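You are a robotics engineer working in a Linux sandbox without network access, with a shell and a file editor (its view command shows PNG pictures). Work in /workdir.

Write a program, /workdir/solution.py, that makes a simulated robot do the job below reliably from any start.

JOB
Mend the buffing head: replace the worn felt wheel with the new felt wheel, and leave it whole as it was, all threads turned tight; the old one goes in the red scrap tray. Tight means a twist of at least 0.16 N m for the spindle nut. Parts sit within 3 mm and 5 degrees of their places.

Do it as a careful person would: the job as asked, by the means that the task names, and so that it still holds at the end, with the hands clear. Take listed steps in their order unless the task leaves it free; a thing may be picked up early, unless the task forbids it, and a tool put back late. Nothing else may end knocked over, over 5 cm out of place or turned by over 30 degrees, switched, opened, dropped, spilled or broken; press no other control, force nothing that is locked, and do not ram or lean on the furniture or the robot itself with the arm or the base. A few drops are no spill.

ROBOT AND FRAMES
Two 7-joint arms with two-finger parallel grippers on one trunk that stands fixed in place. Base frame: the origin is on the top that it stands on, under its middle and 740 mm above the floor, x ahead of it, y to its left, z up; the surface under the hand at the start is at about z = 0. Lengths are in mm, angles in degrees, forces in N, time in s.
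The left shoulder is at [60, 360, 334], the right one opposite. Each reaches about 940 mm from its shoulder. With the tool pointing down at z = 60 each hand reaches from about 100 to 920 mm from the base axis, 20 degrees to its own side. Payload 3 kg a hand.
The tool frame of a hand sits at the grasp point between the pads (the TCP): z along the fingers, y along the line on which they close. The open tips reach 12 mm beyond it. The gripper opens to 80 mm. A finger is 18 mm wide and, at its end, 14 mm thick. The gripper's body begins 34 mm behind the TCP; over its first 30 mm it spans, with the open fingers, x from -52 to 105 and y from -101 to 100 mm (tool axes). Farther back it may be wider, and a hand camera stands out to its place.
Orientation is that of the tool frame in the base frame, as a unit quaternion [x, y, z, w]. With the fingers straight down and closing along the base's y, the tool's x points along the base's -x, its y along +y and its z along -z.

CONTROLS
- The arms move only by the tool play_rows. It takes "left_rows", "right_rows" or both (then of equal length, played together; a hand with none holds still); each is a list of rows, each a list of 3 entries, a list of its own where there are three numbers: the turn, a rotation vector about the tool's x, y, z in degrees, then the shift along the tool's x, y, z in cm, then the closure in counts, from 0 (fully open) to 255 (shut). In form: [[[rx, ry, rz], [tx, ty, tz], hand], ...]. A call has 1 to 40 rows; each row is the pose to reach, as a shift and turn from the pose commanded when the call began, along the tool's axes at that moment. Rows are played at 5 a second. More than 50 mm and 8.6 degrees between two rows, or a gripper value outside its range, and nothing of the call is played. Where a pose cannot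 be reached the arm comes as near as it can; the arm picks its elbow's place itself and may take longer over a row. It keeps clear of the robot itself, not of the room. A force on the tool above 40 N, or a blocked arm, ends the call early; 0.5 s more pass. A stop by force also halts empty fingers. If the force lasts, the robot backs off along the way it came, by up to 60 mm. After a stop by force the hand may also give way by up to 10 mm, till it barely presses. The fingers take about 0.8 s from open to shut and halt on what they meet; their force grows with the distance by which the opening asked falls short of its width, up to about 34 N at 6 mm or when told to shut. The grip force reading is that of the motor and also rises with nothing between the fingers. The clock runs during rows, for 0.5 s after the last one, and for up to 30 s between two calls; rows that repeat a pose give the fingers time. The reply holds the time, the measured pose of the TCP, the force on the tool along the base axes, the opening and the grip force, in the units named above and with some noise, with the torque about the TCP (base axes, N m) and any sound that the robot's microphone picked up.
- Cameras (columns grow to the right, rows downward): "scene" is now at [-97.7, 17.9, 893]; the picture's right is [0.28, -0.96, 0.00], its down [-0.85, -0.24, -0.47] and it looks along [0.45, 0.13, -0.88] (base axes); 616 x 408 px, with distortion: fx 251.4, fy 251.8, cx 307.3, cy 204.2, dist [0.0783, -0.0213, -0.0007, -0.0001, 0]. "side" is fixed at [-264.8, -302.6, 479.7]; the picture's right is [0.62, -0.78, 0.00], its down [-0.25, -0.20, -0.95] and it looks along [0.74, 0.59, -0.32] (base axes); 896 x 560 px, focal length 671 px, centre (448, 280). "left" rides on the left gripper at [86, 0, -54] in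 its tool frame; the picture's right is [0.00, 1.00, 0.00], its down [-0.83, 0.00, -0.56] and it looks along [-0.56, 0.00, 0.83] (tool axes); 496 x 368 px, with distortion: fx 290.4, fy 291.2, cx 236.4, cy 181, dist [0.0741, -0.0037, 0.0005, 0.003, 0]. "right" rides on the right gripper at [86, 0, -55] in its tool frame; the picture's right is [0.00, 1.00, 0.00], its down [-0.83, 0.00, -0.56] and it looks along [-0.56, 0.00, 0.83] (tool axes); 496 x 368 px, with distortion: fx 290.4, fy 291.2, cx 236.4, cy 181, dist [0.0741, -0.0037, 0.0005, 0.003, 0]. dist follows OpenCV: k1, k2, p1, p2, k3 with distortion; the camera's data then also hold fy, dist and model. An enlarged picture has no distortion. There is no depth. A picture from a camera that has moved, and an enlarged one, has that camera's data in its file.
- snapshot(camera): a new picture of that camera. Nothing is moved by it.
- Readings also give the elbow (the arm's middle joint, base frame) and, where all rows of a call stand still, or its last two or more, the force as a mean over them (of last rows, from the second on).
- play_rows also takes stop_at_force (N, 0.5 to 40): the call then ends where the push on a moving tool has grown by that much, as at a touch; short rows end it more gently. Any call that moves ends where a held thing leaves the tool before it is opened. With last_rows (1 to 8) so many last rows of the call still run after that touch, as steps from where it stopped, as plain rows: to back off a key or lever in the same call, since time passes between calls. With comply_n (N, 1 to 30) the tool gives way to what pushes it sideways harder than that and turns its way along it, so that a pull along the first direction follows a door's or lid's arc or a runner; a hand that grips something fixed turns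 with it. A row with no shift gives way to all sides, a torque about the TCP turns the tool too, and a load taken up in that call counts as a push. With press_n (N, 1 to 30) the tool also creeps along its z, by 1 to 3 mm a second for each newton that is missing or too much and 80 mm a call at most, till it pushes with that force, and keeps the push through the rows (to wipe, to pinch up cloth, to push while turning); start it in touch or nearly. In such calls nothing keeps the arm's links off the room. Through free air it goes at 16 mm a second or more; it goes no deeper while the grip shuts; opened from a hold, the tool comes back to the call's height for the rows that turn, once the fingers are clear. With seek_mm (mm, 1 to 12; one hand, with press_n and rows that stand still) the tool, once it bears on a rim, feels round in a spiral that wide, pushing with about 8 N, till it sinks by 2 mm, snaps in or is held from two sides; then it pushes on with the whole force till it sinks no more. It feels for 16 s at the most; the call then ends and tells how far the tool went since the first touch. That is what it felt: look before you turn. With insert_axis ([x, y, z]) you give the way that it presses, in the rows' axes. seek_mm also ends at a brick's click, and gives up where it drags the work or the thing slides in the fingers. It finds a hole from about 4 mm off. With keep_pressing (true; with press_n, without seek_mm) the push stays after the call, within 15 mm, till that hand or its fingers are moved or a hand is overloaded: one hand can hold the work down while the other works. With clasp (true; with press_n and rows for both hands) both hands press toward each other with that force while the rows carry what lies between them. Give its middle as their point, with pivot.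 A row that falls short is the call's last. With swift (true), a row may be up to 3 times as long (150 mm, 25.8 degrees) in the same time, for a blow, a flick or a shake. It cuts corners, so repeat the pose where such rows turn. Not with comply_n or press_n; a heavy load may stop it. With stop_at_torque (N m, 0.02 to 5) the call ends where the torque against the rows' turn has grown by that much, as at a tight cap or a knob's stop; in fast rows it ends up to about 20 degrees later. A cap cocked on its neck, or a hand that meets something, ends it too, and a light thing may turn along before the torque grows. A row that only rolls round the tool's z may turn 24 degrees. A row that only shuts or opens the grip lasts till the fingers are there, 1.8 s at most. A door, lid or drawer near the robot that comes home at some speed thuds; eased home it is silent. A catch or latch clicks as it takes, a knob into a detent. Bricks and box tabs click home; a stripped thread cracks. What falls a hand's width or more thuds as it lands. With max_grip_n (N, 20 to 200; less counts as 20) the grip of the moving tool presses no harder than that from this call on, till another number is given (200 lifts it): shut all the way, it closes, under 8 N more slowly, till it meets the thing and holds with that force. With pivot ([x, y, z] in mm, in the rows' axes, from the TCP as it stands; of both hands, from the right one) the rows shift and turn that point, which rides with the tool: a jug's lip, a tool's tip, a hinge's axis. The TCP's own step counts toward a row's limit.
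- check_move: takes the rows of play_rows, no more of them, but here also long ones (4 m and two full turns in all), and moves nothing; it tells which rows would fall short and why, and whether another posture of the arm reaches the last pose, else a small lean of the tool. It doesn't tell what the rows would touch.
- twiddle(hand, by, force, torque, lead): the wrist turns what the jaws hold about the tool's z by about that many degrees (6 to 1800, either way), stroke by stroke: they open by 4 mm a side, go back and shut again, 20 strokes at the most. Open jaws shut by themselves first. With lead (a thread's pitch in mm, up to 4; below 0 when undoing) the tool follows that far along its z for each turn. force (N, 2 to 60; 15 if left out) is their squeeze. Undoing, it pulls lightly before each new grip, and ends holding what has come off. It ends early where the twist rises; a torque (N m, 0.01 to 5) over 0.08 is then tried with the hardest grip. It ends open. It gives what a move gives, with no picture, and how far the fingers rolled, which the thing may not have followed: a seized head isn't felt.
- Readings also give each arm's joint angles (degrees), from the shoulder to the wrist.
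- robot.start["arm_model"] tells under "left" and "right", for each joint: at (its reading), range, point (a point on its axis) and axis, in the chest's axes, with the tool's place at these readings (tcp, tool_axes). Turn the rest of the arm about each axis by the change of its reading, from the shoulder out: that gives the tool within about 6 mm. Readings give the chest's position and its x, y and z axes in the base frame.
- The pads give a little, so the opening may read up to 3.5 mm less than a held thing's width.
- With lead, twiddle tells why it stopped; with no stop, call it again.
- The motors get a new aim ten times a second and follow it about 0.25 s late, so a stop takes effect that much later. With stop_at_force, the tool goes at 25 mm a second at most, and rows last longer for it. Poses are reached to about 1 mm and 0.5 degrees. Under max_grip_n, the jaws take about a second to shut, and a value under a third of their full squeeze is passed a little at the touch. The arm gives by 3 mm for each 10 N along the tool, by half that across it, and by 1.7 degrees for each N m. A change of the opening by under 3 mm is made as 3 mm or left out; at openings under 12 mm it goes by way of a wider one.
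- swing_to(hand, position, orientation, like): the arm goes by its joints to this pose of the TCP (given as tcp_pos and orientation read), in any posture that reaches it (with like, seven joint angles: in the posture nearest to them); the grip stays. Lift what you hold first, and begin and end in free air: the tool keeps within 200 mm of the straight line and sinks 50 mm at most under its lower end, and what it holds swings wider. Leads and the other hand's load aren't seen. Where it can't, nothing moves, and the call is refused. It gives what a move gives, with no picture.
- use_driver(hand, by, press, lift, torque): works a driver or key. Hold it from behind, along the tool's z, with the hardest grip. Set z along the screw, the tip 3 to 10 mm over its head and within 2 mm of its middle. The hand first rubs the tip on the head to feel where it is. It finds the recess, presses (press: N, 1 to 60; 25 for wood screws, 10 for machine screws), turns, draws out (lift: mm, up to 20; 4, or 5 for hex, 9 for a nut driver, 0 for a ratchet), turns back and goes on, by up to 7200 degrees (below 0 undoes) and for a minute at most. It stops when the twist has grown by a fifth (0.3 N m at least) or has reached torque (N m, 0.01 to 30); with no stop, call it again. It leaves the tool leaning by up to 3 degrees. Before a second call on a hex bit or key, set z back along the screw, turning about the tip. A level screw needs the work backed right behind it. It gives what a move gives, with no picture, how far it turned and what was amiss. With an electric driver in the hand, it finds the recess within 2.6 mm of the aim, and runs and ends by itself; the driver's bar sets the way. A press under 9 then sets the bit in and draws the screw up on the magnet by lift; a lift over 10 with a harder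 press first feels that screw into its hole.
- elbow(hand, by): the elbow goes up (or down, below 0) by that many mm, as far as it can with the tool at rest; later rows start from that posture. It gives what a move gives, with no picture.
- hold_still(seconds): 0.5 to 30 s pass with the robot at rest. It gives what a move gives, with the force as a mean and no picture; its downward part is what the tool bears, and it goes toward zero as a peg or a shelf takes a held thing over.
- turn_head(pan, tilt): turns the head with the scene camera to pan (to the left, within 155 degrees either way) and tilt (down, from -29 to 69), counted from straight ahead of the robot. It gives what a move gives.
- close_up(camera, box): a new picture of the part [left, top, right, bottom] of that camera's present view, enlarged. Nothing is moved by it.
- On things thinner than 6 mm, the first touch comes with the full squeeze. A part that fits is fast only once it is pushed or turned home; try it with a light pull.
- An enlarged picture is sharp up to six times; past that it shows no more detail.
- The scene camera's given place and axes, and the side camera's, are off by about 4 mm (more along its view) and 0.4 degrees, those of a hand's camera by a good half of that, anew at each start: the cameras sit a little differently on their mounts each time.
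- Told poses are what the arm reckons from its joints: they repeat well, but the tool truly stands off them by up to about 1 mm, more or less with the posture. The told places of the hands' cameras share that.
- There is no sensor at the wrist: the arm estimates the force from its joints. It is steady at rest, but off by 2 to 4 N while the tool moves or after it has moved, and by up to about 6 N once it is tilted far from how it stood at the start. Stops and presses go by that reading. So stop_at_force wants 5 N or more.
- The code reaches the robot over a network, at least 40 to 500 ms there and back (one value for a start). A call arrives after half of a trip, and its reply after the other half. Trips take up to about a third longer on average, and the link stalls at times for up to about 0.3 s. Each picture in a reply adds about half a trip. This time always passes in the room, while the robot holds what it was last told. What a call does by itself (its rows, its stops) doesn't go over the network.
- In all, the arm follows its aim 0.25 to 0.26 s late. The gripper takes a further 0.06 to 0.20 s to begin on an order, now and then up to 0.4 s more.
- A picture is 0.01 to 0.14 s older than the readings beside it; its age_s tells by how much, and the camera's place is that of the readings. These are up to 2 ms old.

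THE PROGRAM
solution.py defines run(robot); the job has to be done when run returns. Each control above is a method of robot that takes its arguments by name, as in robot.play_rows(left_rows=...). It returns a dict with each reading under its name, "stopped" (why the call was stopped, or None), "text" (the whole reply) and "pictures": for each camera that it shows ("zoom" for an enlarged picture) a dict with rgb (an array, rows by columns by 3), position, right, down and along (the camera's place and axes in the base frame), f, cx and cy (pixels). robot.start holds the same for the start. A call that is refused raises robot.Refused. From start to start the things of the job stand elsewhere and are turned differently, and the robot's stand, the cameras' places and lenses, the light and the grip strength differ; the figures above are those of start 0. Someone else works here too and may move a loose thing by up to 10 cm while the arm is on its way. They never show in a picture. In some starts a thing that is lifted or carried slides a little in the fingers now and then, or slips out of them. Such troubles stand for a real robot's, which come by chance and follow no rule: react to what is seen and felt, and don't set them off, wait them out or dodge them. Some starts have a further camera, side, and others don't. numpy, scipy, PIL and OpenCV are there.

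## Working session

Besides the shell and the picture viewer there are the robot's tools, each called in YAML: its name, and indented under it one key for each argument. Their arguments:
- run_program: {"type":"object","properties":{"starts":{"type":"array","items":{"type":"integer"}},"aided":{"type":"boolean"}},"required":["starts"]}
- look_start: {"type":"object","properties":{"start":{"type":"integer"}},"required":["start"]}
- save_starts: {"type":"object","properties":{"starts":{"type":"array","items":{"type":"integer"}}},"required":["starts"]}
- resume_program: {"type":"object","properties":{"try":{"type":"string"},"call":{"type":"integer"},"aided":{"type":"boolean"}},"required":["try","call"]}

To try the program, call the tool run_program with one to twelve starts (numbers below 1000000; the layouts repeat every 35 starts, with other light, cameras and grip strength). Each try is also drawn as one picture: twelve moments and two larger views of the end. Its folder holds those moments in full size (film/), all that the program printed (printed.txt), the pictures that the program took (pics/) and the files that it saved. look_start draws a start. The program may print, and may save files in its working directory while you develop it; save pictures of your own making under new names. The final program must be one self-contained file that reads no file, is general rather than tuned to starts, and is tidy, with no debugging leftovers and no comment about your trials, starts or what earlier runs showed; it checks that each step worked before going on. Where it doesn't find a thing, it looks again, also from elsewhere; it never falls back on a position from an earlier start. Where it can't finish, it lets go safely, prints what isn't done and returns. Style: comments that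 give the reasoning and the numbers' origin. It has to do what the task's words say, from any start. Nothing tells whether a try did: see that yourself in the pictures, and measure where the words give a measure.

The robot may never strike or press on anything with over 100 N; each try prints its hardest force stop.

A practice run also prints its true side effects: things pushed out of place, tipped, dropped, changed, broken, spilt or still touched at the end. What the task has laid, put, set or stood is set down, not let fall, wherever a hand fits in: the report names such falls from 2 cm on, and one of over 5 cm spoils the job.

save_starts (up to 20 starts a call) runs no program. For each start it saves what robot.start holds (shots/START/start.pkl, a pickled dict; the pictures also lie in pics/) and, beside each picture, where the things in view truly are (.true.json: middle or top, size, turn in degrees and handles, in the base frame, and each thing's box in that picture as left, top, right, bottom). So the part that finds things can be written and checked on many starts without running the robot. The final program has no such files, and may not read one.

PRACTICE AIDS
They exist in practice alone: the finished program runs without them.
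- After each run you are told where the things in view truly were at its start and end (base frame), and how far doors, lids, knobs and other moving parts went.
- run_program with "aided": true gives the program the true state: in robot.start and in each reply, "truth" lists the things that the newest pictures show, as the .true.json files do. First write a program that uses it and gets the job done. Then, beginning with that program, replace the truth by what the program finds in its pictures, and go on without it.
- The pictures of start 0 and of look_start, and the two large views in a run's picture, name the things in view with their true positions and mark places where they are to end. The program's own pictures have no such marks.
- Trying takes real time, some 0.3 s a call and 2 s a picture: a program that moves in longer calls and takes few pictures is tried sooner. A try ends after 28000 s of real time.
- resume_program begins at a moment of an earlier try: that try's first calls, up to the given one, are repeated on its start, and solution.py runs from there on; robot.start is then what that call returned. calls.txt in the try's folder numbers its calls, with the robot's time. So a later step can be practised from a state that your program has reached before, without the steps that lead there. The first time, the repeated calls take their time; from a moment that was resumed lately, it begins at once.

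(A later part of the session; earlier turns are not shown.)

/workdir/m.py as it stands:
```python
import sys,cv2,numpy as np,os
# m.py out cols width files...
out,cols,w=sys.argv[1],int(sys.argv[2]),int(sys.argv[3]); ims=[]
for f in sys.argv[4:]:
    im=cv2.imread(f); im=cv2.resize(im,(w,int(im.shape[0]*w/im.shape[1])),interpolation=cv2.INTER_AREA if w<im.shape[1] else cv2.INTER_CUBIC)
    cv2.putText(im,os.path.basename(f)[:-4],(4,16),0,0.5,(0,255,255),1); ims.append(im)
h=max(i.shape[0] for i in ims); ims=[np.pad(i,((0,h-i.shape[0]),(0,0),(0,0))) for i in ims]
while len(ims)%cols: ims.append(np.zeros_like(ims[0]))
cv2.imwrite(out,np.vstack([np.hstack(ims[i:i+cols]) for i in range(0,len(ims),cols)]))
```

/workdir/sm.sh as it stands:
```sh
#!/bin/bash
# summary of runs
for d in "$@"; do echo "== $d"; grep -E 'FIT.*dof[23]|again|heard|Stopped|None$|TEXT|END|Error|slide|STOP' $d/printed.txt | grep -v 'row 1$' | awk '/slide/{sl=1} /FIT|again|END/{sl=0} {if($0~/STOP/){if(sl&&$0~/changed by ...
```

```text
   #233   r move [363.5, 209.2, 215.0] -> err [0.0, -0.3, 0.1] yaw 61.6 lean -0.0 F [0.2, 1.7, -1.5] w 48.6  [48, 24, 15, 104, -8, 53, 5]
   #235 FIT nut dof1 from [363.5, 209.2, 184.8] -> [363.5, 209.2, 176.9] pitch 0.0 contrast 0.62 shows True | truth ([365.0, 210.0, 169.0], 0)
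#235 t=684 put_in_tray ['worn']
#235 t=684 look_from ['left', [330, 120]]
   #236   r move [390.0, -489.9, 400.0] -> err [-2.0, 0.7, 1.4] yaw 0.0 lean -0.1 F [-0.5, 1.2, -0.3] w 51.3  [7, -41, -23, 143, -15, 76, -7]
   #237   l move [330.0, 120.0, 330.0] -> err [-1.1, 1.3, -0.2] yaw 0.0 lean 35.2 F [2.0, -0.8, 0.7] w 43.9  [-13, -18, 41, 132, 25, 96, 18]
   #238 look: tray [[283.1, 380.6], 67.38] {'worn': [293.2, 380.5, 4.0]}
The new wheel is on, the nut is tight and the worn wheel lies in the tray.
   #239   l move [390.2, 490.1, 400.0] -> err [0.5, -0.8, 0.9] yaw -0.3 lean -0.2 F [1.5, -0.4, 1.0] w 43.9  [-28, -37, 6, 143, 3, 74, -25]
END t=696 calls=239

start 428: the program ran to its end; ended at 681 s after 234 calls; force stops 0; side effects: none; picture: runs/016_start428/film.png
truly, at the start (base frame, mm): new felt wheel middle [324.0, -19.0, 10.0], turned -54.0 degrees; spacer collar middle [365.0, 210.0, 126.0], turned -90.0 degrees; cotton mop middle [365.0, 210.0, 143.0], turned -90.0 degrees; clamping flange middle [365.0, 210.0, 157.0], turned -90.0 degrees; spindle nut middle [365.0, 210.0, 169.0], turned -90.0 degrees; worn felt wheel middle [365.0, 210.0, 108.0], turned -90.0 degrees; red scrap tray top [284.0, 435.0, 4.0], turned -90.0 degrees; buffing head leaflet middle [587.0, 142.0, 133.0], turned -97.0 degrees
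truly, at the end (base frame, mm): new felt wheel middle [365.0, 210.0, 108.0], turned -52.0 degrees; spacer collar middle [365.0, 210.0, 126.0], turned -94.0 degrees; cotton mop middle [365.0, 210.0, 143.0], turned -105.0 degrees; clamping flange middle [365.0, 210.0, 157.0], turned -127.0 degrees; spindle nut middle [365.0, 210.0, 169.0], turned 157.0 degrees; worn felt wheel middle [295.0, 434.0, 14.0], turned -61.0 degrees; red scrap tray top [284.0, 435.0, 4.0], turned -90.0 degrees; sunglasses leaflet middle [629.0, -480.0, 133.0], turned -90.0 degrees; red scrap tray middle [284.0, 435.0, 15.0], turned -90.0 degrees; lens rest middle [355.0, -680.0, 12.0], turned -90.0 degrees; black sunglass front middle [355.0, -265.0, 24.0], turned -90.0 degrees; brown sunglass front middle [429.0, -265.0, 24.0], turned -90.0 degrees
ue | truth ([365.0, 210.0, 173.0], 0)
   #217   r move [365.1, 208.7, 199.7] -> err [0.5, 0.4, -0.0] yaw 61.8 lean -0.2 F [-0.5, 0.7, -0.1] w 51.0  
   #218   r move [365.1, 208.7, 179.7] -> err [-0.0, 0.1, 0.1] yaw 61.8 lean 0.2 F [0.8, -0.4, 0.8] w 51.0  
   #219 twiddle {'by': 1800, 'lead': 1.25, 'torque': 0.27} {'stopped': None, 't': 627.9, 'fingers rolled': 1000.0, 'strokes': 7} tcp [365.8, 209.9, 176.6] w 48.3 J [57, 27, 5, 105, -3, 48, 102]
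   #220   r move [365.8, 209.9, 215.0] -> err [-0.2, -0.3, 0.0] yaw -38.1 lean 0.1 F [0.1, 0.2, 0.5] w 48.3  [57, 24, 6, 104, -3, 53, 102]
   #221   r move [365.1, 208.7, 215.0] -> err [-0.0, 0.7, 0.0] yaw 61.8 lean 0.0 F [0.5, 0.2, 0.0] w 48.3  [43, 25, 21, 103, -11, 53, 7]
   #223 FIT nut dof1 from [365.1, 208.7, 184.8] -> [365.1, 208.7, 177.4] pitch 0.0 contrast 0.55 shows True | truth ([365.0, 210.0, 170.0], 0)
   #224   r move [365.1, 208.7, 196.4] -> err [0.1, -0.4, 0.4] yaw 62.1 lean -0.2 F [1.1, 0.5, -0.2] w 51.3  
   #225   r move [365.1, 208.7, 176.4] -> err [0.5, -0.0, -0.1] yaw 61.5 lean -0.1 F [-0.3, 0.4, -1.1] w 51.3  
      #226 STOP the twist at the wrist rose to the torque asked for
   #226 twiddle {'by': 1800, 'lead': 1.25, 'torque': 0.27} {'stopped': 'the twist at the wrist rose to the torque asked for', 't': 664.8, 'fingers rolled': 180.0, 'strokes': 4} tcp [365.2, 209.7, 175.6] w 47.7 J [36, 31, 29, 104, -19, 50, -38]
   #227   r move [365.2, 209.7, 215.0] -> err [-0.5, -0.6, -0.3] yaw 111.5 lean -0.1 F [-0.7, -0.5, -0.6] w 47.7  [34, 27, 31, 103, -17, 54, -39]
   #228   r move [365.1, 208.7, 215.0] -> err [0.7, 0.1, -0.2] yaw 61.6 lean -0.1 F [1.4, -1.3, 0.2] w 47.7  [41, 26, 23, 104, -12, 53, 8]
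   #230 FIT nut dof1 from [365.1, 208.7, 184.8] -> [365.1, 208.7, 176.8] pitch 0.0 contrast 0.56 shows True | truth ([365.0, 210.0, 169.0], 0)
#230 t=669 put_in_tray ['worn']
#230 t=669 look_from ['left', [330, 120]]
   #231   r move [389.9, -489.8, 400.0] -> err [0.9, 0.5, 2.6] yaw 0.2 lean -0.1 F [-0.2, 0.4, -1.6] w 51.6  [-1, -39, -16, 143, -10, 75, -12]
   #232   l move [330.0, 120.0, 330.0] -> err [-0.7, 0.8, -0.2] yaw -0.1 lean 35.0 F [-1.0, -0.9, 1.8] w 43.8  [7, -15, 23, 133, 21, 93, 23]
   #233 look: tray [[284.0, 434.0], 90.0] {'worn': [294.8, 433.3, 4.0]}
The new wheel is on, the nut is tight and the worn wheel lies in the tray.
   #234   l move [390.1, 490.2, 400.0] -> err [-0.1, -0.1, 1.0] yaw 0.1 lean 0.1 F [0.0, -0.8, -0.2] w 43.8  [-12, -38, -8, 143, -5, 74, -17]
END t=681 calls=234

start 464: the program ran to its end; ended at 762 s after 233 calls; force stops 0; side effects: none; picture: runs/016_start464/film.png
truly, at the start (base frame, mm): new felt wheel middle [353.0, 55.0, 10.0], turned 128.0 degrees; spacer collar middle [365.0, 210.0, 126.0], turned -90.0 degrees; cotton mop middle [365.0, 210.0, 143.0], turned -90.0 degrees; clamping flange middle [365.0, 210.0, 157.0], turned -90.0 degrees; spindle nut middle [365.0, 210.0, 169.0], turned -90.0 degrees; worn felt wheel middle [365.0, 210.0, 108.0], turned -90.0 degrees; red scrap tray top [392.0, 453.0, 4.0], turned -74.0 degrees; buffing head leaflet middle [585.0, 113.0, 133.0], turned -88.0 degrees; red scrap tray middle [392.0, 453.0, 15.0], turned -74.0 degrees
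truly, at the end (base frame, mm): new felt wheel middle [365.0, 210.0, 108.0], turned 163.0 degrees; spacer collar middle [365.0, 210.0, 126.0], turned -60.0 degrees; cotton mop middle [365.0, 210.0, 143.0], turned -90.0 degrees; clamping flange middle [365.0, 210.0, 157.0], turned -104.0 degrees; spindle nut middle [365.0, 210.0, 169.0], turned -176.0 degrees; worn felt wheel middle [394.0, 453.0, 14.0], turned -49.0 degrees; red scrap tray top [392.0, 453.0, 4.0], turned -74.0 degrees; red scrap tray middle [392.0, 453.0, 15.0], turned -74.0 degrees; sunglasses leaflet middle [629.0, -480.0, 133.0], turned -90.0 degrees; lens rest middle [355.0, -680.0, 12.0], turned -90.0 degrees; black sunglass front middle [355.0, -265.0, 24.0], turned -90.0 degrees; brown sunglass front middle [429.0, -265.0, 24.0], turned -90.0 degrees
99.5] -> err [-0.7, -0.1, 0.1] yaw 61.8 lean -0.2 F [0.7, 0.2, 2.0] w 51.3  
   #216   r move [364.2, 209.2, 179.5] -> err [0.0, -0.3, -0.4] yaw 61.8 lean -0.2 F [0.0, 1.9, 3.6] w 51.3  
   #217 twiddle {'by': 1800, 'lead': 1.25, 'torque': 0.27} {'stopped': None, 't': 704.6, 'fingers rolled': 1000.0, 'strokes': 7} tcp [365.2, 209.7, 175.2] w 48.1 J [57, 27, 5, 105, -3, 48, 102]
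   #218   r move [365.2, 209.7, 215.0] -> err [0.1, 0.4, 0.3] yaw -38.2 lean 0.1 F [-0.2, 0.9, 2.2] w 48.1  [57, 24, 5, 103, -3, 53, 102]
   #219   r move [364.2, 209.2, 215.0] -> err [0.3, -0.0, 0.1] yaw 62.3 lean 0.1 F [0.6, 1.1, 1.4] w 48.1  [43, 25, 21, 104, -11, 53, 7]
   #221 FIT nut dof1 from [364.2, 209.2, 184.8] -> [364.2, 209.2, 177.0] pitch 0.0 contrast 0.61 shows True | truth ([365.0, 210.0, 170.0], 0)
   #222   r move [364.2, 209.2, 196.0] -> err [-0.1, -0.3, -0.4] yaw 61.8 lean 0.1 F [-0.3, 0.1, 3.4] w 51.3  
   #223   r move [364.2, 209.2, 176.0] -> err [-0.2, 0.1, 0.7] yaw 62.0 lean -0.0 F [-1.0, 1.1, 3.8] w 51.3  
      #224 STOP the twist at the wrist rose to the torque asked for
   #224 twiddle {'by': 1800, 'lead': 1.25, 'torque': 0.27} {'stopped': 'the twist at the wrist rose to the torque asked for', 't': 742.1, 'fingers rolled': 155.0, 'strokes': 4} tcp [365.3, 209.4, 175.1] w 47.6 J [32, 32, 34, 104, -22, 51, -62]
   #225   r move [365.3, 209.4, 215.0] -> err [-0.2, 0.1, 0.0] yaw 138.4 lean 0.3 F [-0.5, 0.4, 1.6] w 47.6  [31, 28, 35, 103, -20, 55, -64]
      #226 TEXT right hand out of reach, approached as far as the arm can: row 1
   #227   r move [364.2, 209.2, 215.0] -> err [-0.1, -0.2, 0.1] yaw 61.8 lean 0.1 F [1.0, 0.5, 3.3] w 47.6  [49, 24, 14, 104, -7, 53, 4]
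   #229 FIT nut dof1 from [364.2, 209.2, 184.8] -> [364.2, 209.2, 176.7] pitch 0.0 contrast 0.63 shows True | truth ([365.0, 210.0, 169.0], 0)
#229 t=749 put_in_tray ['worn']
#229 t=749 look_from ['left', [330, 120]]
   #230   r move [389.9, -490.2, 400.0] -> err [-0.0, -0.1, -1.1] yaw 0.3 lean -0.1 F [0.2, 0.3, 1.7] w 51.6  [7, -41, -23, 143, -15, 76, -7]
   #231   l move [330.0, 120.0, 330.0] -> err [-0.4, 0.3, -1.0] yaw -0.1 lean 34.6 F [-0.8, -2.0, 0.2] w 44.1  [3, -15, 27, 133, 22, 93, 22]
   #232 look: tray [[399.5, 423.5], 11.98] {'worn': [391.1, 446.0, 4.0]}
The new wheel is on, the nut is tight and the worn wheel lies in the tray.
   #233   l move [390.1, 489.8, 400.0] -> err [-0.8, 0.1, -2.9] yaw 0.0 lean 0.2 F [0.0, 0.8, -0.4] w 44.1  [-15, -37, -6, 144, -3, 74, -18]
END t=762 calls=233

start 500: the program ran to its end; ended at 743 s after 228 calls; force stops 0; side effects: none; picture: runs/016_start500/film.png
truly, at the start (base frame, mm): new felt wheel middle [368.0, 75.0, 10.0], turned -173.0 degrees; spacer collar middle [365.0, 210.0, 126.0], turned -90.0 degrees; cotton mop middle [365.0, 210.0, 143.0], turned -90.0 degrees; clamping flange middle [365.0, 210.0, 157.0], turned -90.0 degrees; spindle nut middle [365.0, 210.0, 169.0], turned -90.0 degrees; worn felt wheel middle [365.0, 210.0, 108.0], turned -90.0 degrees; red scrap tray top [334.0, 409.0, 4.0], turned -121.0 degrees; red scrap tray middle [334.0, 409.0, 15.0], turned -121.0 degrees; buffing head leaflet middle [599.0, 159.0, 133.0], turned -82.0 degrees
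truly, at the end (base frame, mm): new felt wheel middle [365.0, 210.0, 108.0], turned -127.0 degrees; spacer collar middle [365.0, 210.0, 126.0], turned -95.0 degrees; cotton mop middle [365.0, 210.0, 143.0], turned -90.0 degrees; clamping flange middle [365.0, 210.0, 157.0], turned -91.0 degrees; spindle nut middle [365.0, 210.0, 169.0], turned 73.0 degrees; worn felt wheel middle [345.0, 402.0, 14.0], turned -85.0 degrees; red scrap tray top [334.0, 409.0, 4.0], turned -121.0 degrees; sunglasses leaflet middle [629.0, -480.0, 133.0], turned -90.0 degrees; red scrap tray middle [334.0, 409.0, 15.0], turned -121.0 degrees; lens rest middle [355.0, -680.0, 12.0], turned -90.0 degrees; black sunglass front middle [355.0, -265.0, 24.0], turned -90.0 degrees; brown sunglass front middle [429.0, -265.0, 24.0], turned -90.0 degrees
 truth ([365.0, 210.0, 173.0], 0)
   #211   r move [364.6, 210.0, 199.9] -> err [0.0, 0.1, -0.0] yaw 61.8 lean 0.0 F [-0.8, 0.6, 0.5] w 51.6  
   #212   r move [364.6, 210.0, 179.9] -> err [-0.1, 0.3, -0.2] yaw 61.8 lean -0.2 F [-4.0, -0.8, -1.3] w 51.6  
   #213 twiddle {'by': 1800, 'lead': 1.25, 'torque': 0.27} {'stopped': None, 't': 687.9, 'fingers rolled': 1000.0, 'strokes': 7} tcp [365.3, 209.7, 176.2] w 48.2 J [57, 27, 5, 106, -3, 47, 102]
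   #214   r move [365.3, 209.7, 215.0] -> err [-0.1, -0.2, 0.1] yaw -38.5 lean 0.2 F [-2.1, -0.4, -2.2] w 48.2  [57, 24, 5, 103, -2, 53, 102]
   #215   r move [364.6, 210.0, 215.0] -> err [-0.1, 0.4, 0.0] yaw 61.8 lean -0.0 F [-2.6, 0.3, -2.1] w 48.2  [43, 25, 21, 103, -11, 53, 7]
   #217 FIT nut dof1 from [364.6, 210.0, 184.8] -> [364.6, 210.0, 177.3] pitch 0.0 contrast 0.56 shows True | truth ([365.0, 210.0, 170.0], 0)
   #218   r move [364.6, 210.0, 196.3] -> err [-0.4, -0.1, -0.1] yaw 61.7 lean 0.1 F [-0.9, 0.4, -1.1] w 51.1  
   #219   r move [364.6, 210.0, 176.3] -> err [0.4, 0.2, -0.4] yaw 62.2 lean -0.3 F [-3.1, 1.3, -1.0] w 51.1  
      #220 STOP the twist at the wrist rose to the torque asked for
   #220 twiddle {'by': 1800, 'lead': 1.25, 'torque': 0.27} {'stopped': 'the twist at the wrist rose to the torque asked for', 't': 726.8, 'fingers rolled': 243.0, 'strokes': 4} tcp [364.9, 210.1, 175.5] w 48.5 J [48, 28, 15, 105, -10, 48, 40]
   #221   r move [364.9, 210.1, 215.0] -> err [-0.4, 0.1, 0.4] yaw 28.8 lean -0.6 F [-3.8, 0.5, -1.1] w 48.5  [48, 24, 16, 104, -8, 52, 38]
   #222   r move [364.6, 210.0, 215.0] -> err [0.3, 0.1, -1.0] yaw 62.1 lean 0.3 F [-3.5, 2.0, -0.1] w 48.5  [43, 26, 21, 103, -11, 54, 7]
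   #224 FIT nut dof1 from [364.6, 210.0, 184.8] -> [364.6, 210.0, 176.6] pitch 0.0 contrast 0.65 shows True | truth ([365.0, 210.0, 169.0], 0)
#224 t=731 put_in_tray ['worn']
#224 t=731 look_from ['left', [330, 120]]
   #225   r move [389.9, -490.0, 400.0] -> err [-0.2, -1.1, -1.6] yaw -0.1 lean -0.1 F [-3.2, 1.3, -1.7] w 51.6  [0, -39, -18, 143, -11, 75, -11]
   #226   l move [330.0, 120.0, 330.0] -> err [0.1, -0.6, -2.6] yaw -0.3 lean 34.9 F [0.5, 0.5, 0.4] w 43.7  [10, -14, 21, 132, 20, 93, 24]
   #227 look: tray [[330.0, 403.3], 59.53] {'worn': [342.6, 400.1, 4.0]}
The new wheel is on, the nut is tight and the worn wheel lies in the tray.
   #228   l move [390.1, 490.0, 400.0] -> err [-2.2, 1.3, -1.2] yaw 0.3 lean 0.3 F [-0.2, 0.3, 0.9] w 43.7  [-9, -38, -11, 143, -6, 74, -15]
END t=743 calls=228
```

```bash
cd /workdir; ./sm.sh runs/016_start* | grep -v 'FIT' | cut -c1-150; ls runs/016_start247 runs/016_start247/pics | head -80
```

```text
== runs/016_start161
END t=758 calls=243
== runs/016_start17
[stop]END t=686 calls=231
== runs/016_start197
END t=679 calls=230
== runs/016_start240
spacer collar: it has left the jaws; trying again
END t=741 calls=242
== runs/016_start247
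      #86 TEXT heard: thud
spacer collar: it has left the jaws; trying again
   #114 choose ['left', 38.0, 'new'] -> None
   #114 choose ['left', 0, 'new'] -> None
   #152 choose ['left', 38.0, 'collar'] -> None
   #152 choose ['left', 0, 'collar'] -> None
   #152 choose ['left', 20, 'collar'] -> None
   #152 choose ['right', 0, 'collar'] -> None
   #152 choose ['right', 20, 'collar'] -> None
   #152 choose ['right', 38.0, 'collar'] -> None
   #154 choose ['left', 38.0, 'collar'] -> None
   #154 choose ['left', 0, 'collar'] -> None
   #154 choose ['left', 20, 'collar'] -> None
   #154 choose ['right', 0, 'collar'] -> None
   #154 choose ['right', 20, 'collar'] -> None
   #154 choose ['right', 38.0, 'collar'] -> None
   #156 choose ['left', 38.0, 'collar'] -> None
   #156 choose ['left', 0, 'collar'] -> None
   #156 choose ['left', 20, 'collar'] -> None
   #156 choose ['right', 0, 'collar'] -> None
   #156 choose ['right', 20, 'collar'] -> None
   #156 choose ['right', 38.0, 'collar'] -> None
   #158 choose ['left', 38.0, 'collar'] -> None
   #158 choose ['left', 0, 'collar'] -> None
   #158 choose ['left', 20, 'collar'] -> None
   #158 choose ['right', 0, 'collar'] -> None
   #158 choose ['right', 20, 'collar'] -> None
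   #158 choose ['right', 38.0, 'collar'] -> None
   #160 choose ['left', 38.0, 'collar'] -> None
   #160 choose ['left', 0, 'collar'] -> None
   #160 choose ['left', 20, 'collar'] -> None
   #160 choose ['right', 0, 'collar'] -> None
   #160 choose ['right', 20, 'collar'] -> None
   #160 choose ['right', 38.0, 'collar'] -> None
   #162 choose ['left', 38.0, 'collar'] -> None
   #162 choose ['left', 0, 'collar'] -> None
   #162 choose ['left', 20, 'collar'] -> None
   #162 choose ['right', 0, 'collar'] -> None
   #162 choose ['right', 20, 'collar'] -> None
   #162 choose ['right', 38.0, 'collar'] -> None
Stopped at the spacer collar: no hand gets at it.
END t=498 calls=165
== runs/016_start284
[stop]END t=680 calls=231
== runs/016_start320
[stop]END t=696 calls=229
== runs/016_start356
END t=683 calls=231
== runs/016_start392
END t=696 calls=239
== runs/016_start428
[stop]      #52 TEXT heard: thud
clamping flange: it has left the jaws; trying again
END t=681 calls=234
== runs/016_start464
END t=762 calls=233
== runs/016_start500
END t=743 calls=228
runs/016_start247:
calls.txt
film
film.png
pics
printed.txt
solution.py

runs/016_start247/pics:
000_left.json
000_left.png
000_right.json
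000_right.png
000_scene.json
000_scene.png
000_side.json
000_side.png
004_left.json
004_left.png
010_right.json
010_right.png
015_right.json
015_right.png
025_right.json
025_right.png
036_right.json
036_right.png
048_right.json
048_right.png
053_right.json
053_right.png
057_right.json
057_right.png
066_right.json
066_right.png
071_right.json
071_right.png
075_right.json
075_right.png
084_right.json
084_right.png
090_right.json
090_right.png
095_left.json
095_left.png
106_left.json
106_left.png
110_left.json
110_left.png
119_left.json
119_left.png
125_left.json
125_left.png
130_left.json
130_left.png
132_left.json
132_left.png
134_left.json
134_left.png
138_left.json
138_left.png
140_left.json
140_left.png
148_left.json
148_left.png
154_left.json
154_left.png
158_left.json
158_left.png
160_left.json
160_left.png
166_zoom.json
166_zoom.png
175_left.json
175_left.png
177_left.json
177_left.png
179_left.json
179_left.png
181_left.json
```

```bash
cd /workdir && awk '/put_on \[.collar/{p=1} p' runs/016_start247/printed.txt | cut -c1-220 | head -50
```

```text
#152 t=475 put_on ['collar']
   #152 choose ['left', 38.0, 'collar'] -> None
   #152 choose ['left', 0, 'collar'] -> None
   #152 choose ['left', 20, 'collar'] -> None
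   #152 choose ['right', 0, 'collar'] -> None
   #152 choose ['right', 20, 'collar'] -> None
   #152 choose ['right', 38.0, 'collar'] -> None
#152 t=475 look_from ['left', [400.3, 302.3]]
   #153   l move [400.3, 302.3, 330.0] -> err [-0.0, 0.1, 0.9] yaw 0.1 lean 34.9 F [0.2, 1.0, 0.4] w 76.0  [-5, -13, 11, 131, 6, 96, 4]
   #154 look: tray [[313.2, 437.9], 84.81] {'nut': [276.9, 84.1, 0.0], 'flange': [324.0, -36.4, 0.0], 'mop': [179.4, 131.1, 0.0], 'collar': [366.0, 304.5, 0.0], 'worn': [325.1, 436.8, 4.0]}
   #154 choose ['left', 38.0, 'collar'] -> None
   #154 choose ['left', 0, 'collar'] -> None
   #154 choose ['left', 20, 'collar'] -> None
   #154 choose ['right', 0, 'collar'] -> None
   #154 choose ['right', 20, 'collar'] -> None
   #154 choose ['right', 38.0, 'collar'] -> None
#154 t=479 look_from ['left', [401.0, 304.5]]
   #155   l move [401.0, 304.5, 330.0] -> err [0.2, -1.3, 0.5] yaw -0.2 lean 35.0 F [0.5, -0.4, -0.1] w 76.0  [-5, -12, 11, 130, 5, 97, 4]
   #156 look: tray [[313.4, 438.2], 85.24] {'nut': [277.2, 83.9, 0.0], 'flange': [324.0, -36.4, 0.0], 'mop': [179.5, 131.0, 0.0], 'collar': [366.7, 304.7, 0.0], 'worn': [325.5, 436.7, 4.0]}
   #156 choose ['left', 38.0, 'collar'] -> None
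   #156 choose ['left', 0, 'collar'] -> None
   #156 choose ['left', 20, 'collar'] -> None
   #156 choose ['right', 0, 'collar'] -> None
   #156 choose ['right', 20, 'collar'] -> None
   #156 choose ['right', 38.0, 'collar'] -> None
#156 t=482 look_from ['left', [401.7, 304.7]]
   #157   l move [401.7, 304.7, 330.0] -> err [-0.4, 0.8, -1.1] yaw -0.2 lean 35.0 F [0.2, -0.5, 0.6] w 76.0  [-5, -12, 11, 131, 5, 96, 4]
   #158 look: tray [[313.4, 437.9], 84.64] {'nut': [277.1, 84.4, 0.0], 'flange': [324.0, -36.4, 0.0], 'mop': [179.7, 130.9, 0.0], 'collar': [366.0, 304.5, 0.0], 'worn': [325.3, 436.8, 4.0]}
   #158 choose ['left', 38.0, 'collar'] -> None
   #158 choose ['left', 0, 'collar'] -> None
   #158 choose ['left', 20, 'collar'] -> None
   #158 choose ['right', 0, 'collar'] -> None
   #158 choose ['right', 20, 'collar'] -> None
   #158 choose ['right', 38.0, 'collar'] -> None
#158 t=485 look_from ['left', [401.0, 304.5]]
   #159   l move [401.0, 304.5, 330.0] -> err [1.0, -0.3, 0.5] yaw 0.2 lean 34.9 F [-0.1, 0.8, 0.7] w 76.0  [-5, -12, 11, 130, 6, 96, 4]
   #160 look: tray [[312.9, 438.0], 84.96] {'nut': [277.2, 84.2, 0.0], 'flange': [324.0, -36.4, 0.0], 'mop': [179.7, 130.7, 0.0], 'collar': [366.7, 304.7, 0.0], 'worn': [325.3, 437.2, 4.0]}
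   #160 choose ['left', 38.0, 'collar'] -> None
   #160 choose ['left', 0, 'collar'] -> None
   #160 choose ['left', 20, 'collar'] -> None
   #160 choose ['right', 0, 'collar'] -> None
   #160 choose ['right', 20, 'collar'] -> None
   #160 choose ['right', 38.0, 'collar'] -> None
#160 t=488 look_from ['left', [401.7, 304.7]]
   #161   l move [401.7, 304.7, 330.0] -> err [-1.1, 0.1, 0.4] yaw 0.2 lean 34.9 F [0.4, 0.6, -0.3] w 76.0  [-5, -13, 11, 131, 6, 96, 4]
   #162 look: tray [[313.7, 437.5], 85.76] {'nut': [277.2, 83.5, 0.0], 'flange': [324.0, -36.4, 0.0], 'mop': [179.9, 130.8, 0.0], 'collar': [366.5, 304.5, 0.0], 'worn': [325.5, 436.5, 4.0]}
   #162 choose ['left', 38.0, 'collar'] -> None
   #162 choose ['left', 0, 'collar'] -> None
   #162 choose ['left', 20, 'collar'] -> None
   #162 choose ['right', 0, 'collar'] -> None
```

```bash
cd /workdir && awk '/take_off \[.collar/{p=1} /take_off \[.worn/{p=0} p' runs/016_start247/printed.txt | cut -c1-230 | head -50; awk '/take_off \[.collar/{p=1} /take_off \[.worn/{p=0} p' runs/016_start240/printed.txt | cut -c1-230 | head -5;  grep -B14 -A12 'left the jaws' runs/016_start240/printed.txt | cut -c1-230; python m.py a.png 2 700 runs/016_start247/pics/{095,106,110,175}_left.png
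```

```text
#74 t=318 take_off ['collar']
   #75   r move [390.0, -490.0, 400.0] -> err [-0.9, -0.8, -0.2] yaw -0.3 lean -0.2 F [-3.3, -2.3, 0.4] w 71.4  [-30, -38, 7, 144, 5, 74, -26]
   #76 choose ['left', 38.0, 'worn'] -> [[364.1, 210.1, 98.0], -26.24]
   #77   l move [365.9, 209.2, 215.0] -> err [0.1, -0.2, -1.9] yaw -26.4 lean 38.0 F [-0.9, 1.3, 0.3] w 80.0  [0, -2, 27, 138, 0, 82, 0]
   #79 FIT collar dof2 from [364.1, 210.1, 134.0] -> [363.9, 210.3, 134.0] pitch 0.0 contrast 0.59 shows True | truth ([365.0, 210.0, 126.0], 0)
   #80   l move [365.7, 209.5, 155.0] -> err [0.6, -0.1, 0.4] yaw -26.1 lean 38.2 F [-1.1, 2.8, 0.8] w 44.1  
   #81   l move [365.7, 209.5, 135.0] -> err [-0.1, -0.2, -0.5] yaw -26.1 lean 38.2 F [-0.1, 1.4, 1.8] w 44.1  
   #82 grip w 23.0 F [0.2, 2.3, 1.8] tcp [365.7, 209.5, 134.6]
#82 t=339 slide [205.0, 3]
   #83   l move [365.7, 209.5, 206.0] -> err [-0.9, 0.3, -0.1] yaw -26.1 lean 38.2 F [-0.8, 0.7, -0.5] w 23.0  
#83 t=343 park ['collar', 'left', 38.0]
   #84 choose ['left', 38.21, 'collar'] -> [[420.0, 396.0, 0.0], -9.29]
   #85   l move [364.8, 209.8, 215.0] -> err [-0.1, -0.1, 0.5] yaw -26.1 lean 38.2 F [0.0, 0.9, -1.0] w 23.0  [0, -2, 26, 138, 1, 82, -1]
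      #86 STOP stopped in row 5 (left hand): the held thing left the tool; the commanded pose is now the measured one
      #86 TEXT heard: thud
spacer collar: it has left the jaws; trying again
#86 t=348 free_hand ['collar']
   #88   l move [420.5, 396.2, 215.0] -> err [0.0, 0.0, 0.0] yaw -9.3 lean 38.1 F [-0.1, 0.9, 1.4] w 43.7  
   #89 look: tray [[313.7, 438.9], 84.64] {'new': [428.5, 29.2, 0.0], 'nut': [276.2, 84.0, 0.0], 'flange': [322.4, -35.0, 0.0], 'mop': [178.0, 131.0, 0.0], 'collar': [366.0, 303.0, 0.0]}
#89 t=350 take_off ['collar']
#74 t=301 take_off ['collar']
   #75   r move [390.0, -490.0, 400.0] -> err [-0.9, 1.0, 2.5] yaw 0.2 lean 0.0 F [-0.5, 0.9, 0.6] w 71.1  [21, -46, -33, 142, -24, 80, 1]
   #76 choose ['left', 38.0, 'worn'] -> [[363.2, 260.2, 98.0], -18.23]
   #77   l move [365.1, 259.5, 215.0] -> err [0.3, 0.7, 0.4] yaw -18.1 lean 38.0 F [0.8, -1.0, -0.5] w 80.1  [4, -5, 14, 142, 1, 81, -1]
   #79 FIT collar dof2 from [363.2, 260.2, 134.0] -> [363.9, 260.4, 134.0] pitch 0.0 contrast 0.64 shows True | truth ([365.0, 260.0, 126.0], 0)
      #71 STOP stopped in row 11 (right hand): the force on the tool changed by as much as was asked; the commanded pose now lies on the row's line, as far along as 
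   #71   r move [252.0, -12.0, 9.0] -> err [-0.3, 0.5, 5.5] yaw 61.1 lean -0.2 F [-0.6, -0.2, 4.4] w 57.2 SHORT 
   #73   r move [251.7, -11.6, 215.0] -> err [0.2, 0.2, -0.1] yaw 61.1 lean -0.3 F [1.5, 1.2, 0.0] w 71.1  
   #74 look: tray [[304.0, 470.0], 56.31] {'new': [204.8, 114.0, 0.0], 'nut': [345.3, 81.7, 0.0], 'flange': [441.7, -36.1, 0.0], 'mop': [252.1, -11.7, 0.0]}
#74 t=301 take_off ['collar']
   #75   r move [390.0, -490.0, 400.0] -> err [-0.9, 1.0, 2.5] yaw 0.2 lean 0.0 F [-0.5, 0.9, 0.6] w 71.1  [21, -46, -33, 142, -24, 80, 1]
   #76 choose ['left', 38.0, 'worn'] -> [[363.2, 260.2, 98.0], -18.23]
   #77   l move [365.1, 259.5, 215.0] -> err [0.3, 0.7, 0.4] yaw -18.1 lean 38.0 F [0.8, -1.0, -0.5] w 80.1  [4, -5, 14, 142, 1, 81, -1]
   #79 FIT collar dof2 from [363.2, 260.2, 134.0] -> [363.9, 260.4, 134.0] pitch 0.0 contrast 0.64 shows True | truth ([365.0, 260.0, 126.0], 0)
   #80   l move [365.8, 259.8, 155.0] -> err [0.2, 0.1, 0.2] yaw -18.2 lean 38.0 F [2.3, -1.7, -0.2] w 44.0  
   #81   l move [365.8, 259.8, 135.0] -> err [0.6, 0.5, 0.1] yaw -18.3 lean 38.0 F [2.1, -1.4, 0.4] w 44.0  
   #82 grip w 22.7 F [2.1, -1.9, 0.4] tcp [366.5, 260.2, 135.2]
#82 t=319 slide [205.0, 3]
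      #83 STOP stopped in row 9 (left hand): the held thing left the tool; the commanded pose is now the measured one
spacer collar: it has left the jaws; trying again
#83 t=322 free_hand ['collar']
   #85   l move [366.0, 259.9, 215.0] -> err [-0.1, -0.4, 0.3] yaw -18.3 lean 37.7 F [1.3, -1.1, -0.8] w 43.8  
   #86 look: tray [[303.4, 469.1], 56.31] {'new': [207.2, 114.0, 0.0], 'nut': [348.8, 84.2, 0.0], 'flange': [441.7, -36.1, 0.0], 'mop': [252.1, -11.7, 0.0], 'collar': None}
#86 t=325 take_off ['collar']
   #87   l move [365.8, 259.8, 215.0] -> err [0.2, -0.2, 0.0] yaw -18.3 lean 38.1 F [1.2, -1.4, -0.7] w 43.8  [4, -5, 14, 141, 1, 81, -1]
   #89 FIT collar dof1 from [363.9, 260.4, 163.8] -> [363.9, 260.4, 140.7] pitch 0.0 contrast 0.60 shows True | truth ([365.0, 260.0, 126.0], 0)
   #90   l move [365.8, 259.8, 155.0] -> err [-0.2, 0.7, 0.1] yaw -18.3 lean 38.0 F [1.0, -1.4, -0.6] w 43.8  
   #91   l move [365.8, 259.8, 135.0] -> err [0.3, 0.2, -0.4] yaw -18.3 lean 38.0 F [1.6, -1.3, -0.8] w 43.8  
   #92 grip w 22.7 F [1.6, -1.2, -0.8] tcp [366.0, 260.0, 134.6]
#92 t=335 slide [205.0, 3]
   #93   l move [366.0, 260.0, 206.0] -> err [-0.2, -0.7, 0.0] yaw -18.3 lean 38.0 F [0.7, -0.5, -0.9] w 22.7  
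#93 t=339 park ['collar', 'left', 38.0]
```

View /workdir/v/a.png

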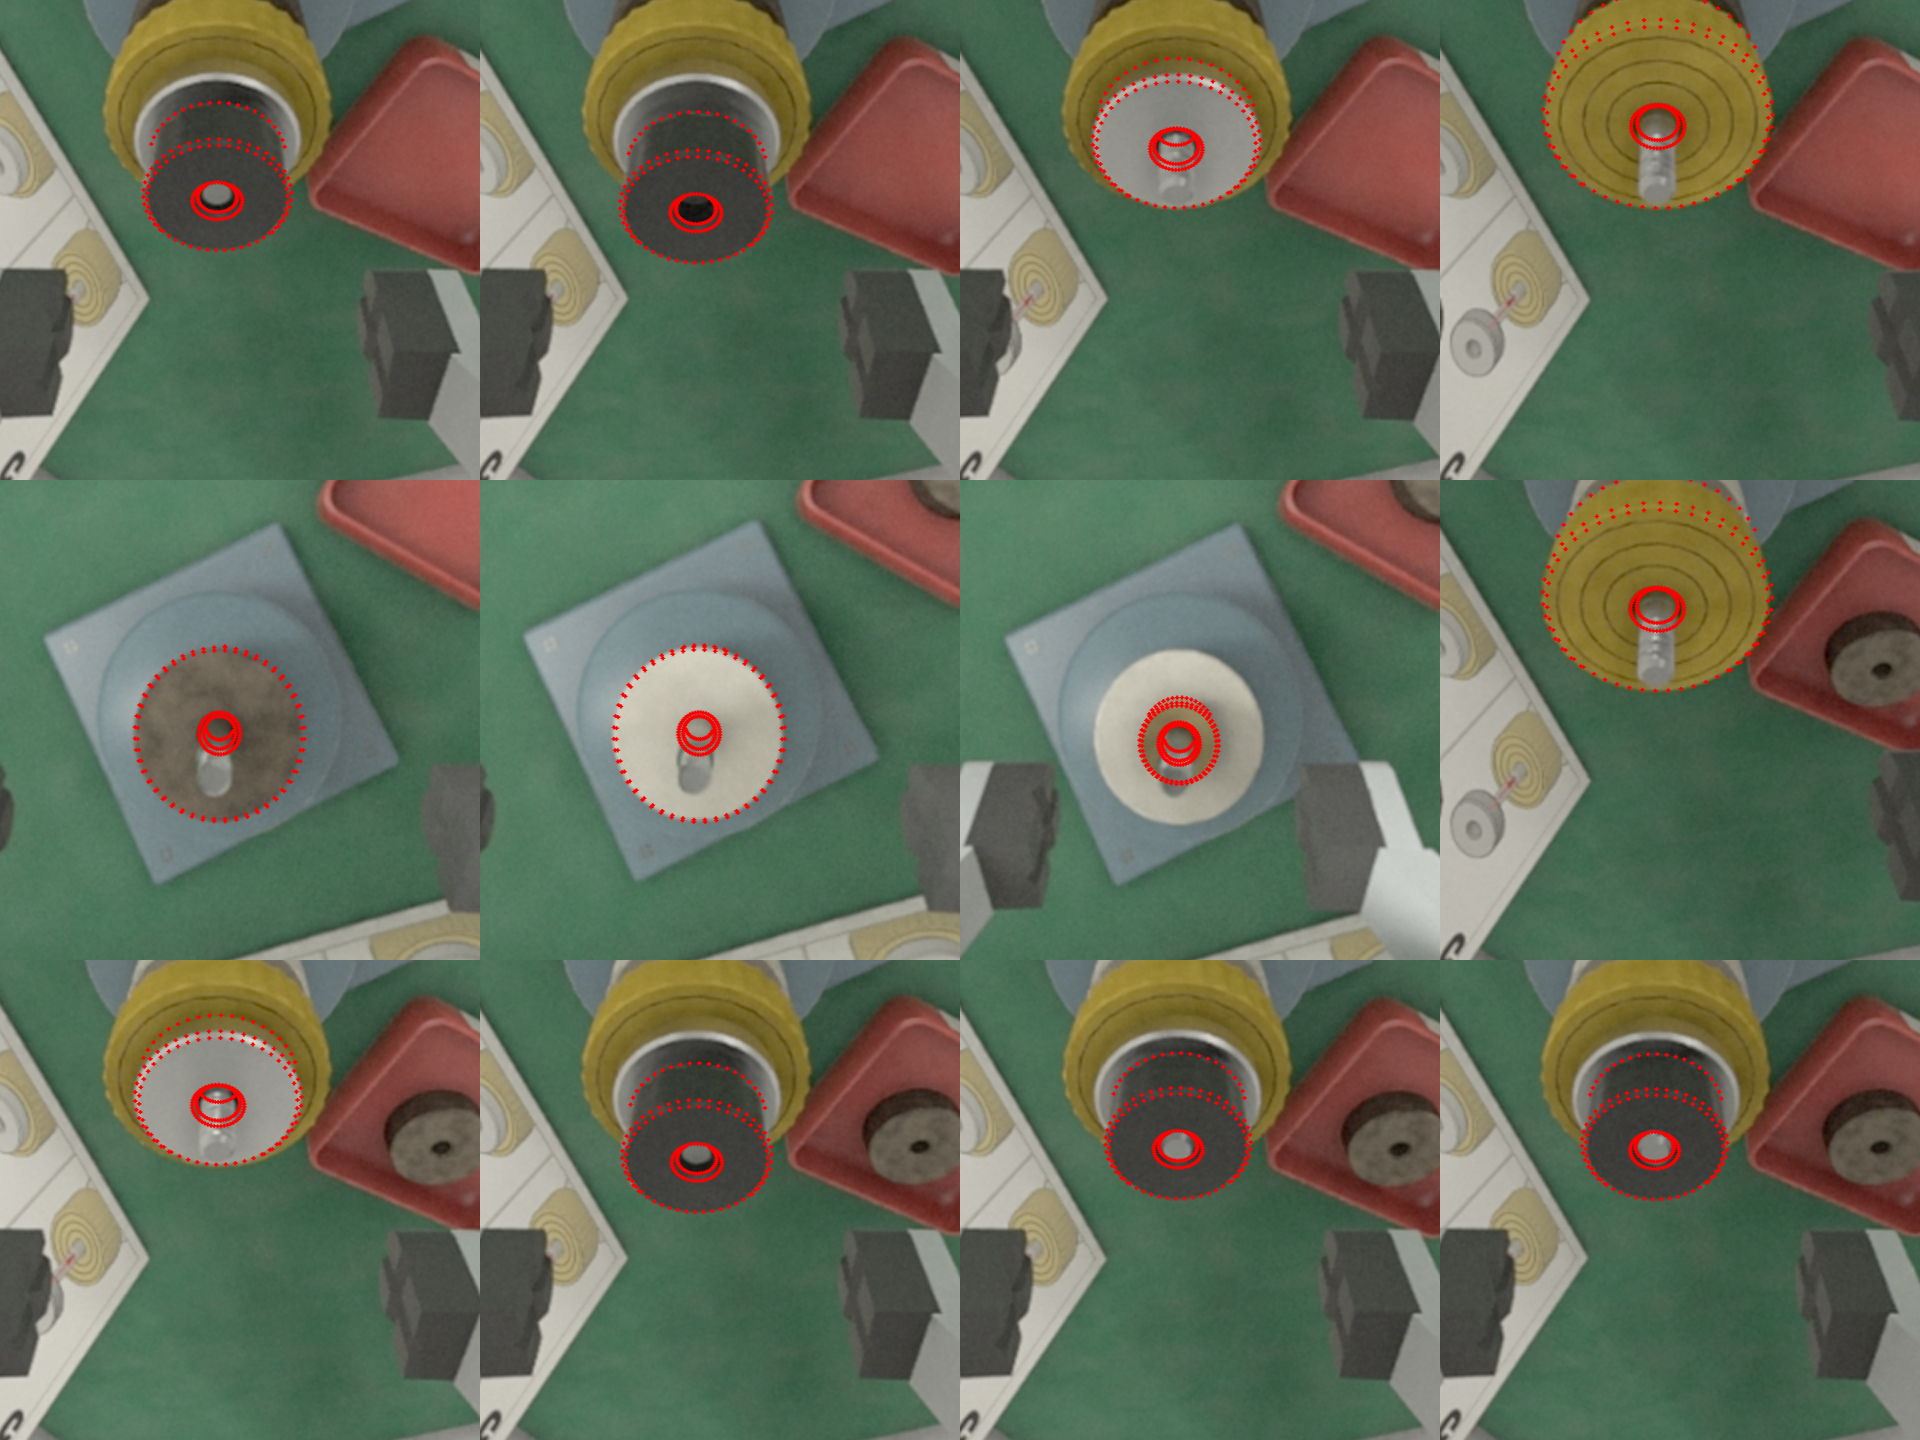

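```bash
cd /workdir && cat m.py; ls -t v | head -3; cat off.py
```

```text
import sys,cv2,numpy as np,os
# m.py out cols width files...
out,cols,w=sys.argv[1],int(sys.argv[2]),int(sys.argv[3]); ims=[]
for f in sys.argv[4:]:
    im=cv2.imread(f); im=cv2.resize(im,(w,int(im.shape[0]*w/im.shape[1])),interpolation=cv2.INTER_AREA if w<im.shape[1] else cv2.INTER_CUBIC)
    cv2.putText(im,os.path.basename(f)[:-4],(4,16),0,0.5,(0,255,255),1); ims.append(im)
h=max(i.shape[0] for i in ims); ims=[np.pad(i,((0,h-i.shape[0]),(0,0),(0,0))) for i in ims]
while len(ims)%cols: ims.append(np.zeros_like(ims[0]))
cv2.imwrite(out,np.vstack([np.hstack(ims[i:i+cols]) for i in range(0,len(ims),cols)]))
a.png
c.png
b.png
# offline helpers: rebuild views from a run's pictures
import json,glob,os,sys,pickle,re
exec(''.join(open(f).read() for f in sorted(glob.glob('/workdir/src/*.py'))))
def load(f):
    p=json.load(open(f[:-4]+'.json')); p={k:(np.array(v) if isinstance(v,list) else v) for k,v in p.items()}; p['rgb']=np.ascontiguousarray(cv2.imread(f)[:,:,::-1]); return p
PARTS={'nut':NUT,'flange':FLANGE,'mop':MOP,'collar':COLLAR,'worn':WORN,'new':NEW}
def cam_axes(p): return np.array([p['right'],p['down'],p['along']]).T
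class Off:
    def __init__(s,run,start):
        s.d=run; st=pickle.load(open(f'/workdir/shots/{start}/start.pkl','rb')); s.arms={}
        class R: pass
        r=R(); r.start=st
        for side in('left','right'):
            a=Arm(r,side); p=st['pictures'][side]
            a.rel=cam_axes(p).T@a.axes; a.off=a.axes.T@(p['position']-a.tcp); s.arms[side]=a
    def view(s,name,side,opening):
        p=load(f'{s.d}/pics/{name}.png'); a=s.arms[side]
        a.axes=cam_axes(p)@a.rel; a.tcp=p['position']-a.axes@a.off; a.opening=opening
        a.lean=np.degrees(np.arctan2(a.axes[2,0],-a.axes[2,2])); a.yaw=np.degrees(np.arctan2(-a.axes[0,1],a.axes[1,1]))
        return a,a.view(p)
def draw(view,curves,scale=2,gamma=.6):
    im=cv2.resize((255*(view.rgb/255)**gamma).astype(np.uint8)[:,:,::-1],None,fx=scale,fy=scale,interpolation=cv2.INTER_CUBIC)
    for P,c in curves:
        for u,v in (view.pixels(P)+.5)*scale-.5: cv2.circle(im,(int(u*16),int(v*16)),24,c,-1,cv2.LINE_AA,4)
    return im
def rings(view,part,top,pitch=0,axis=UP):
    return top+Rotation.from_rotvec(pitch*axis,degrees=True).apply(visible_edges(part,view.eye-top)[0])
```

```bash
cd /workdir && rm -f a.png; python m.py v/a.png 2 700 runs/016_start247/pics/{095,106,110,175}_left.png
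```

```text
(no output)
```

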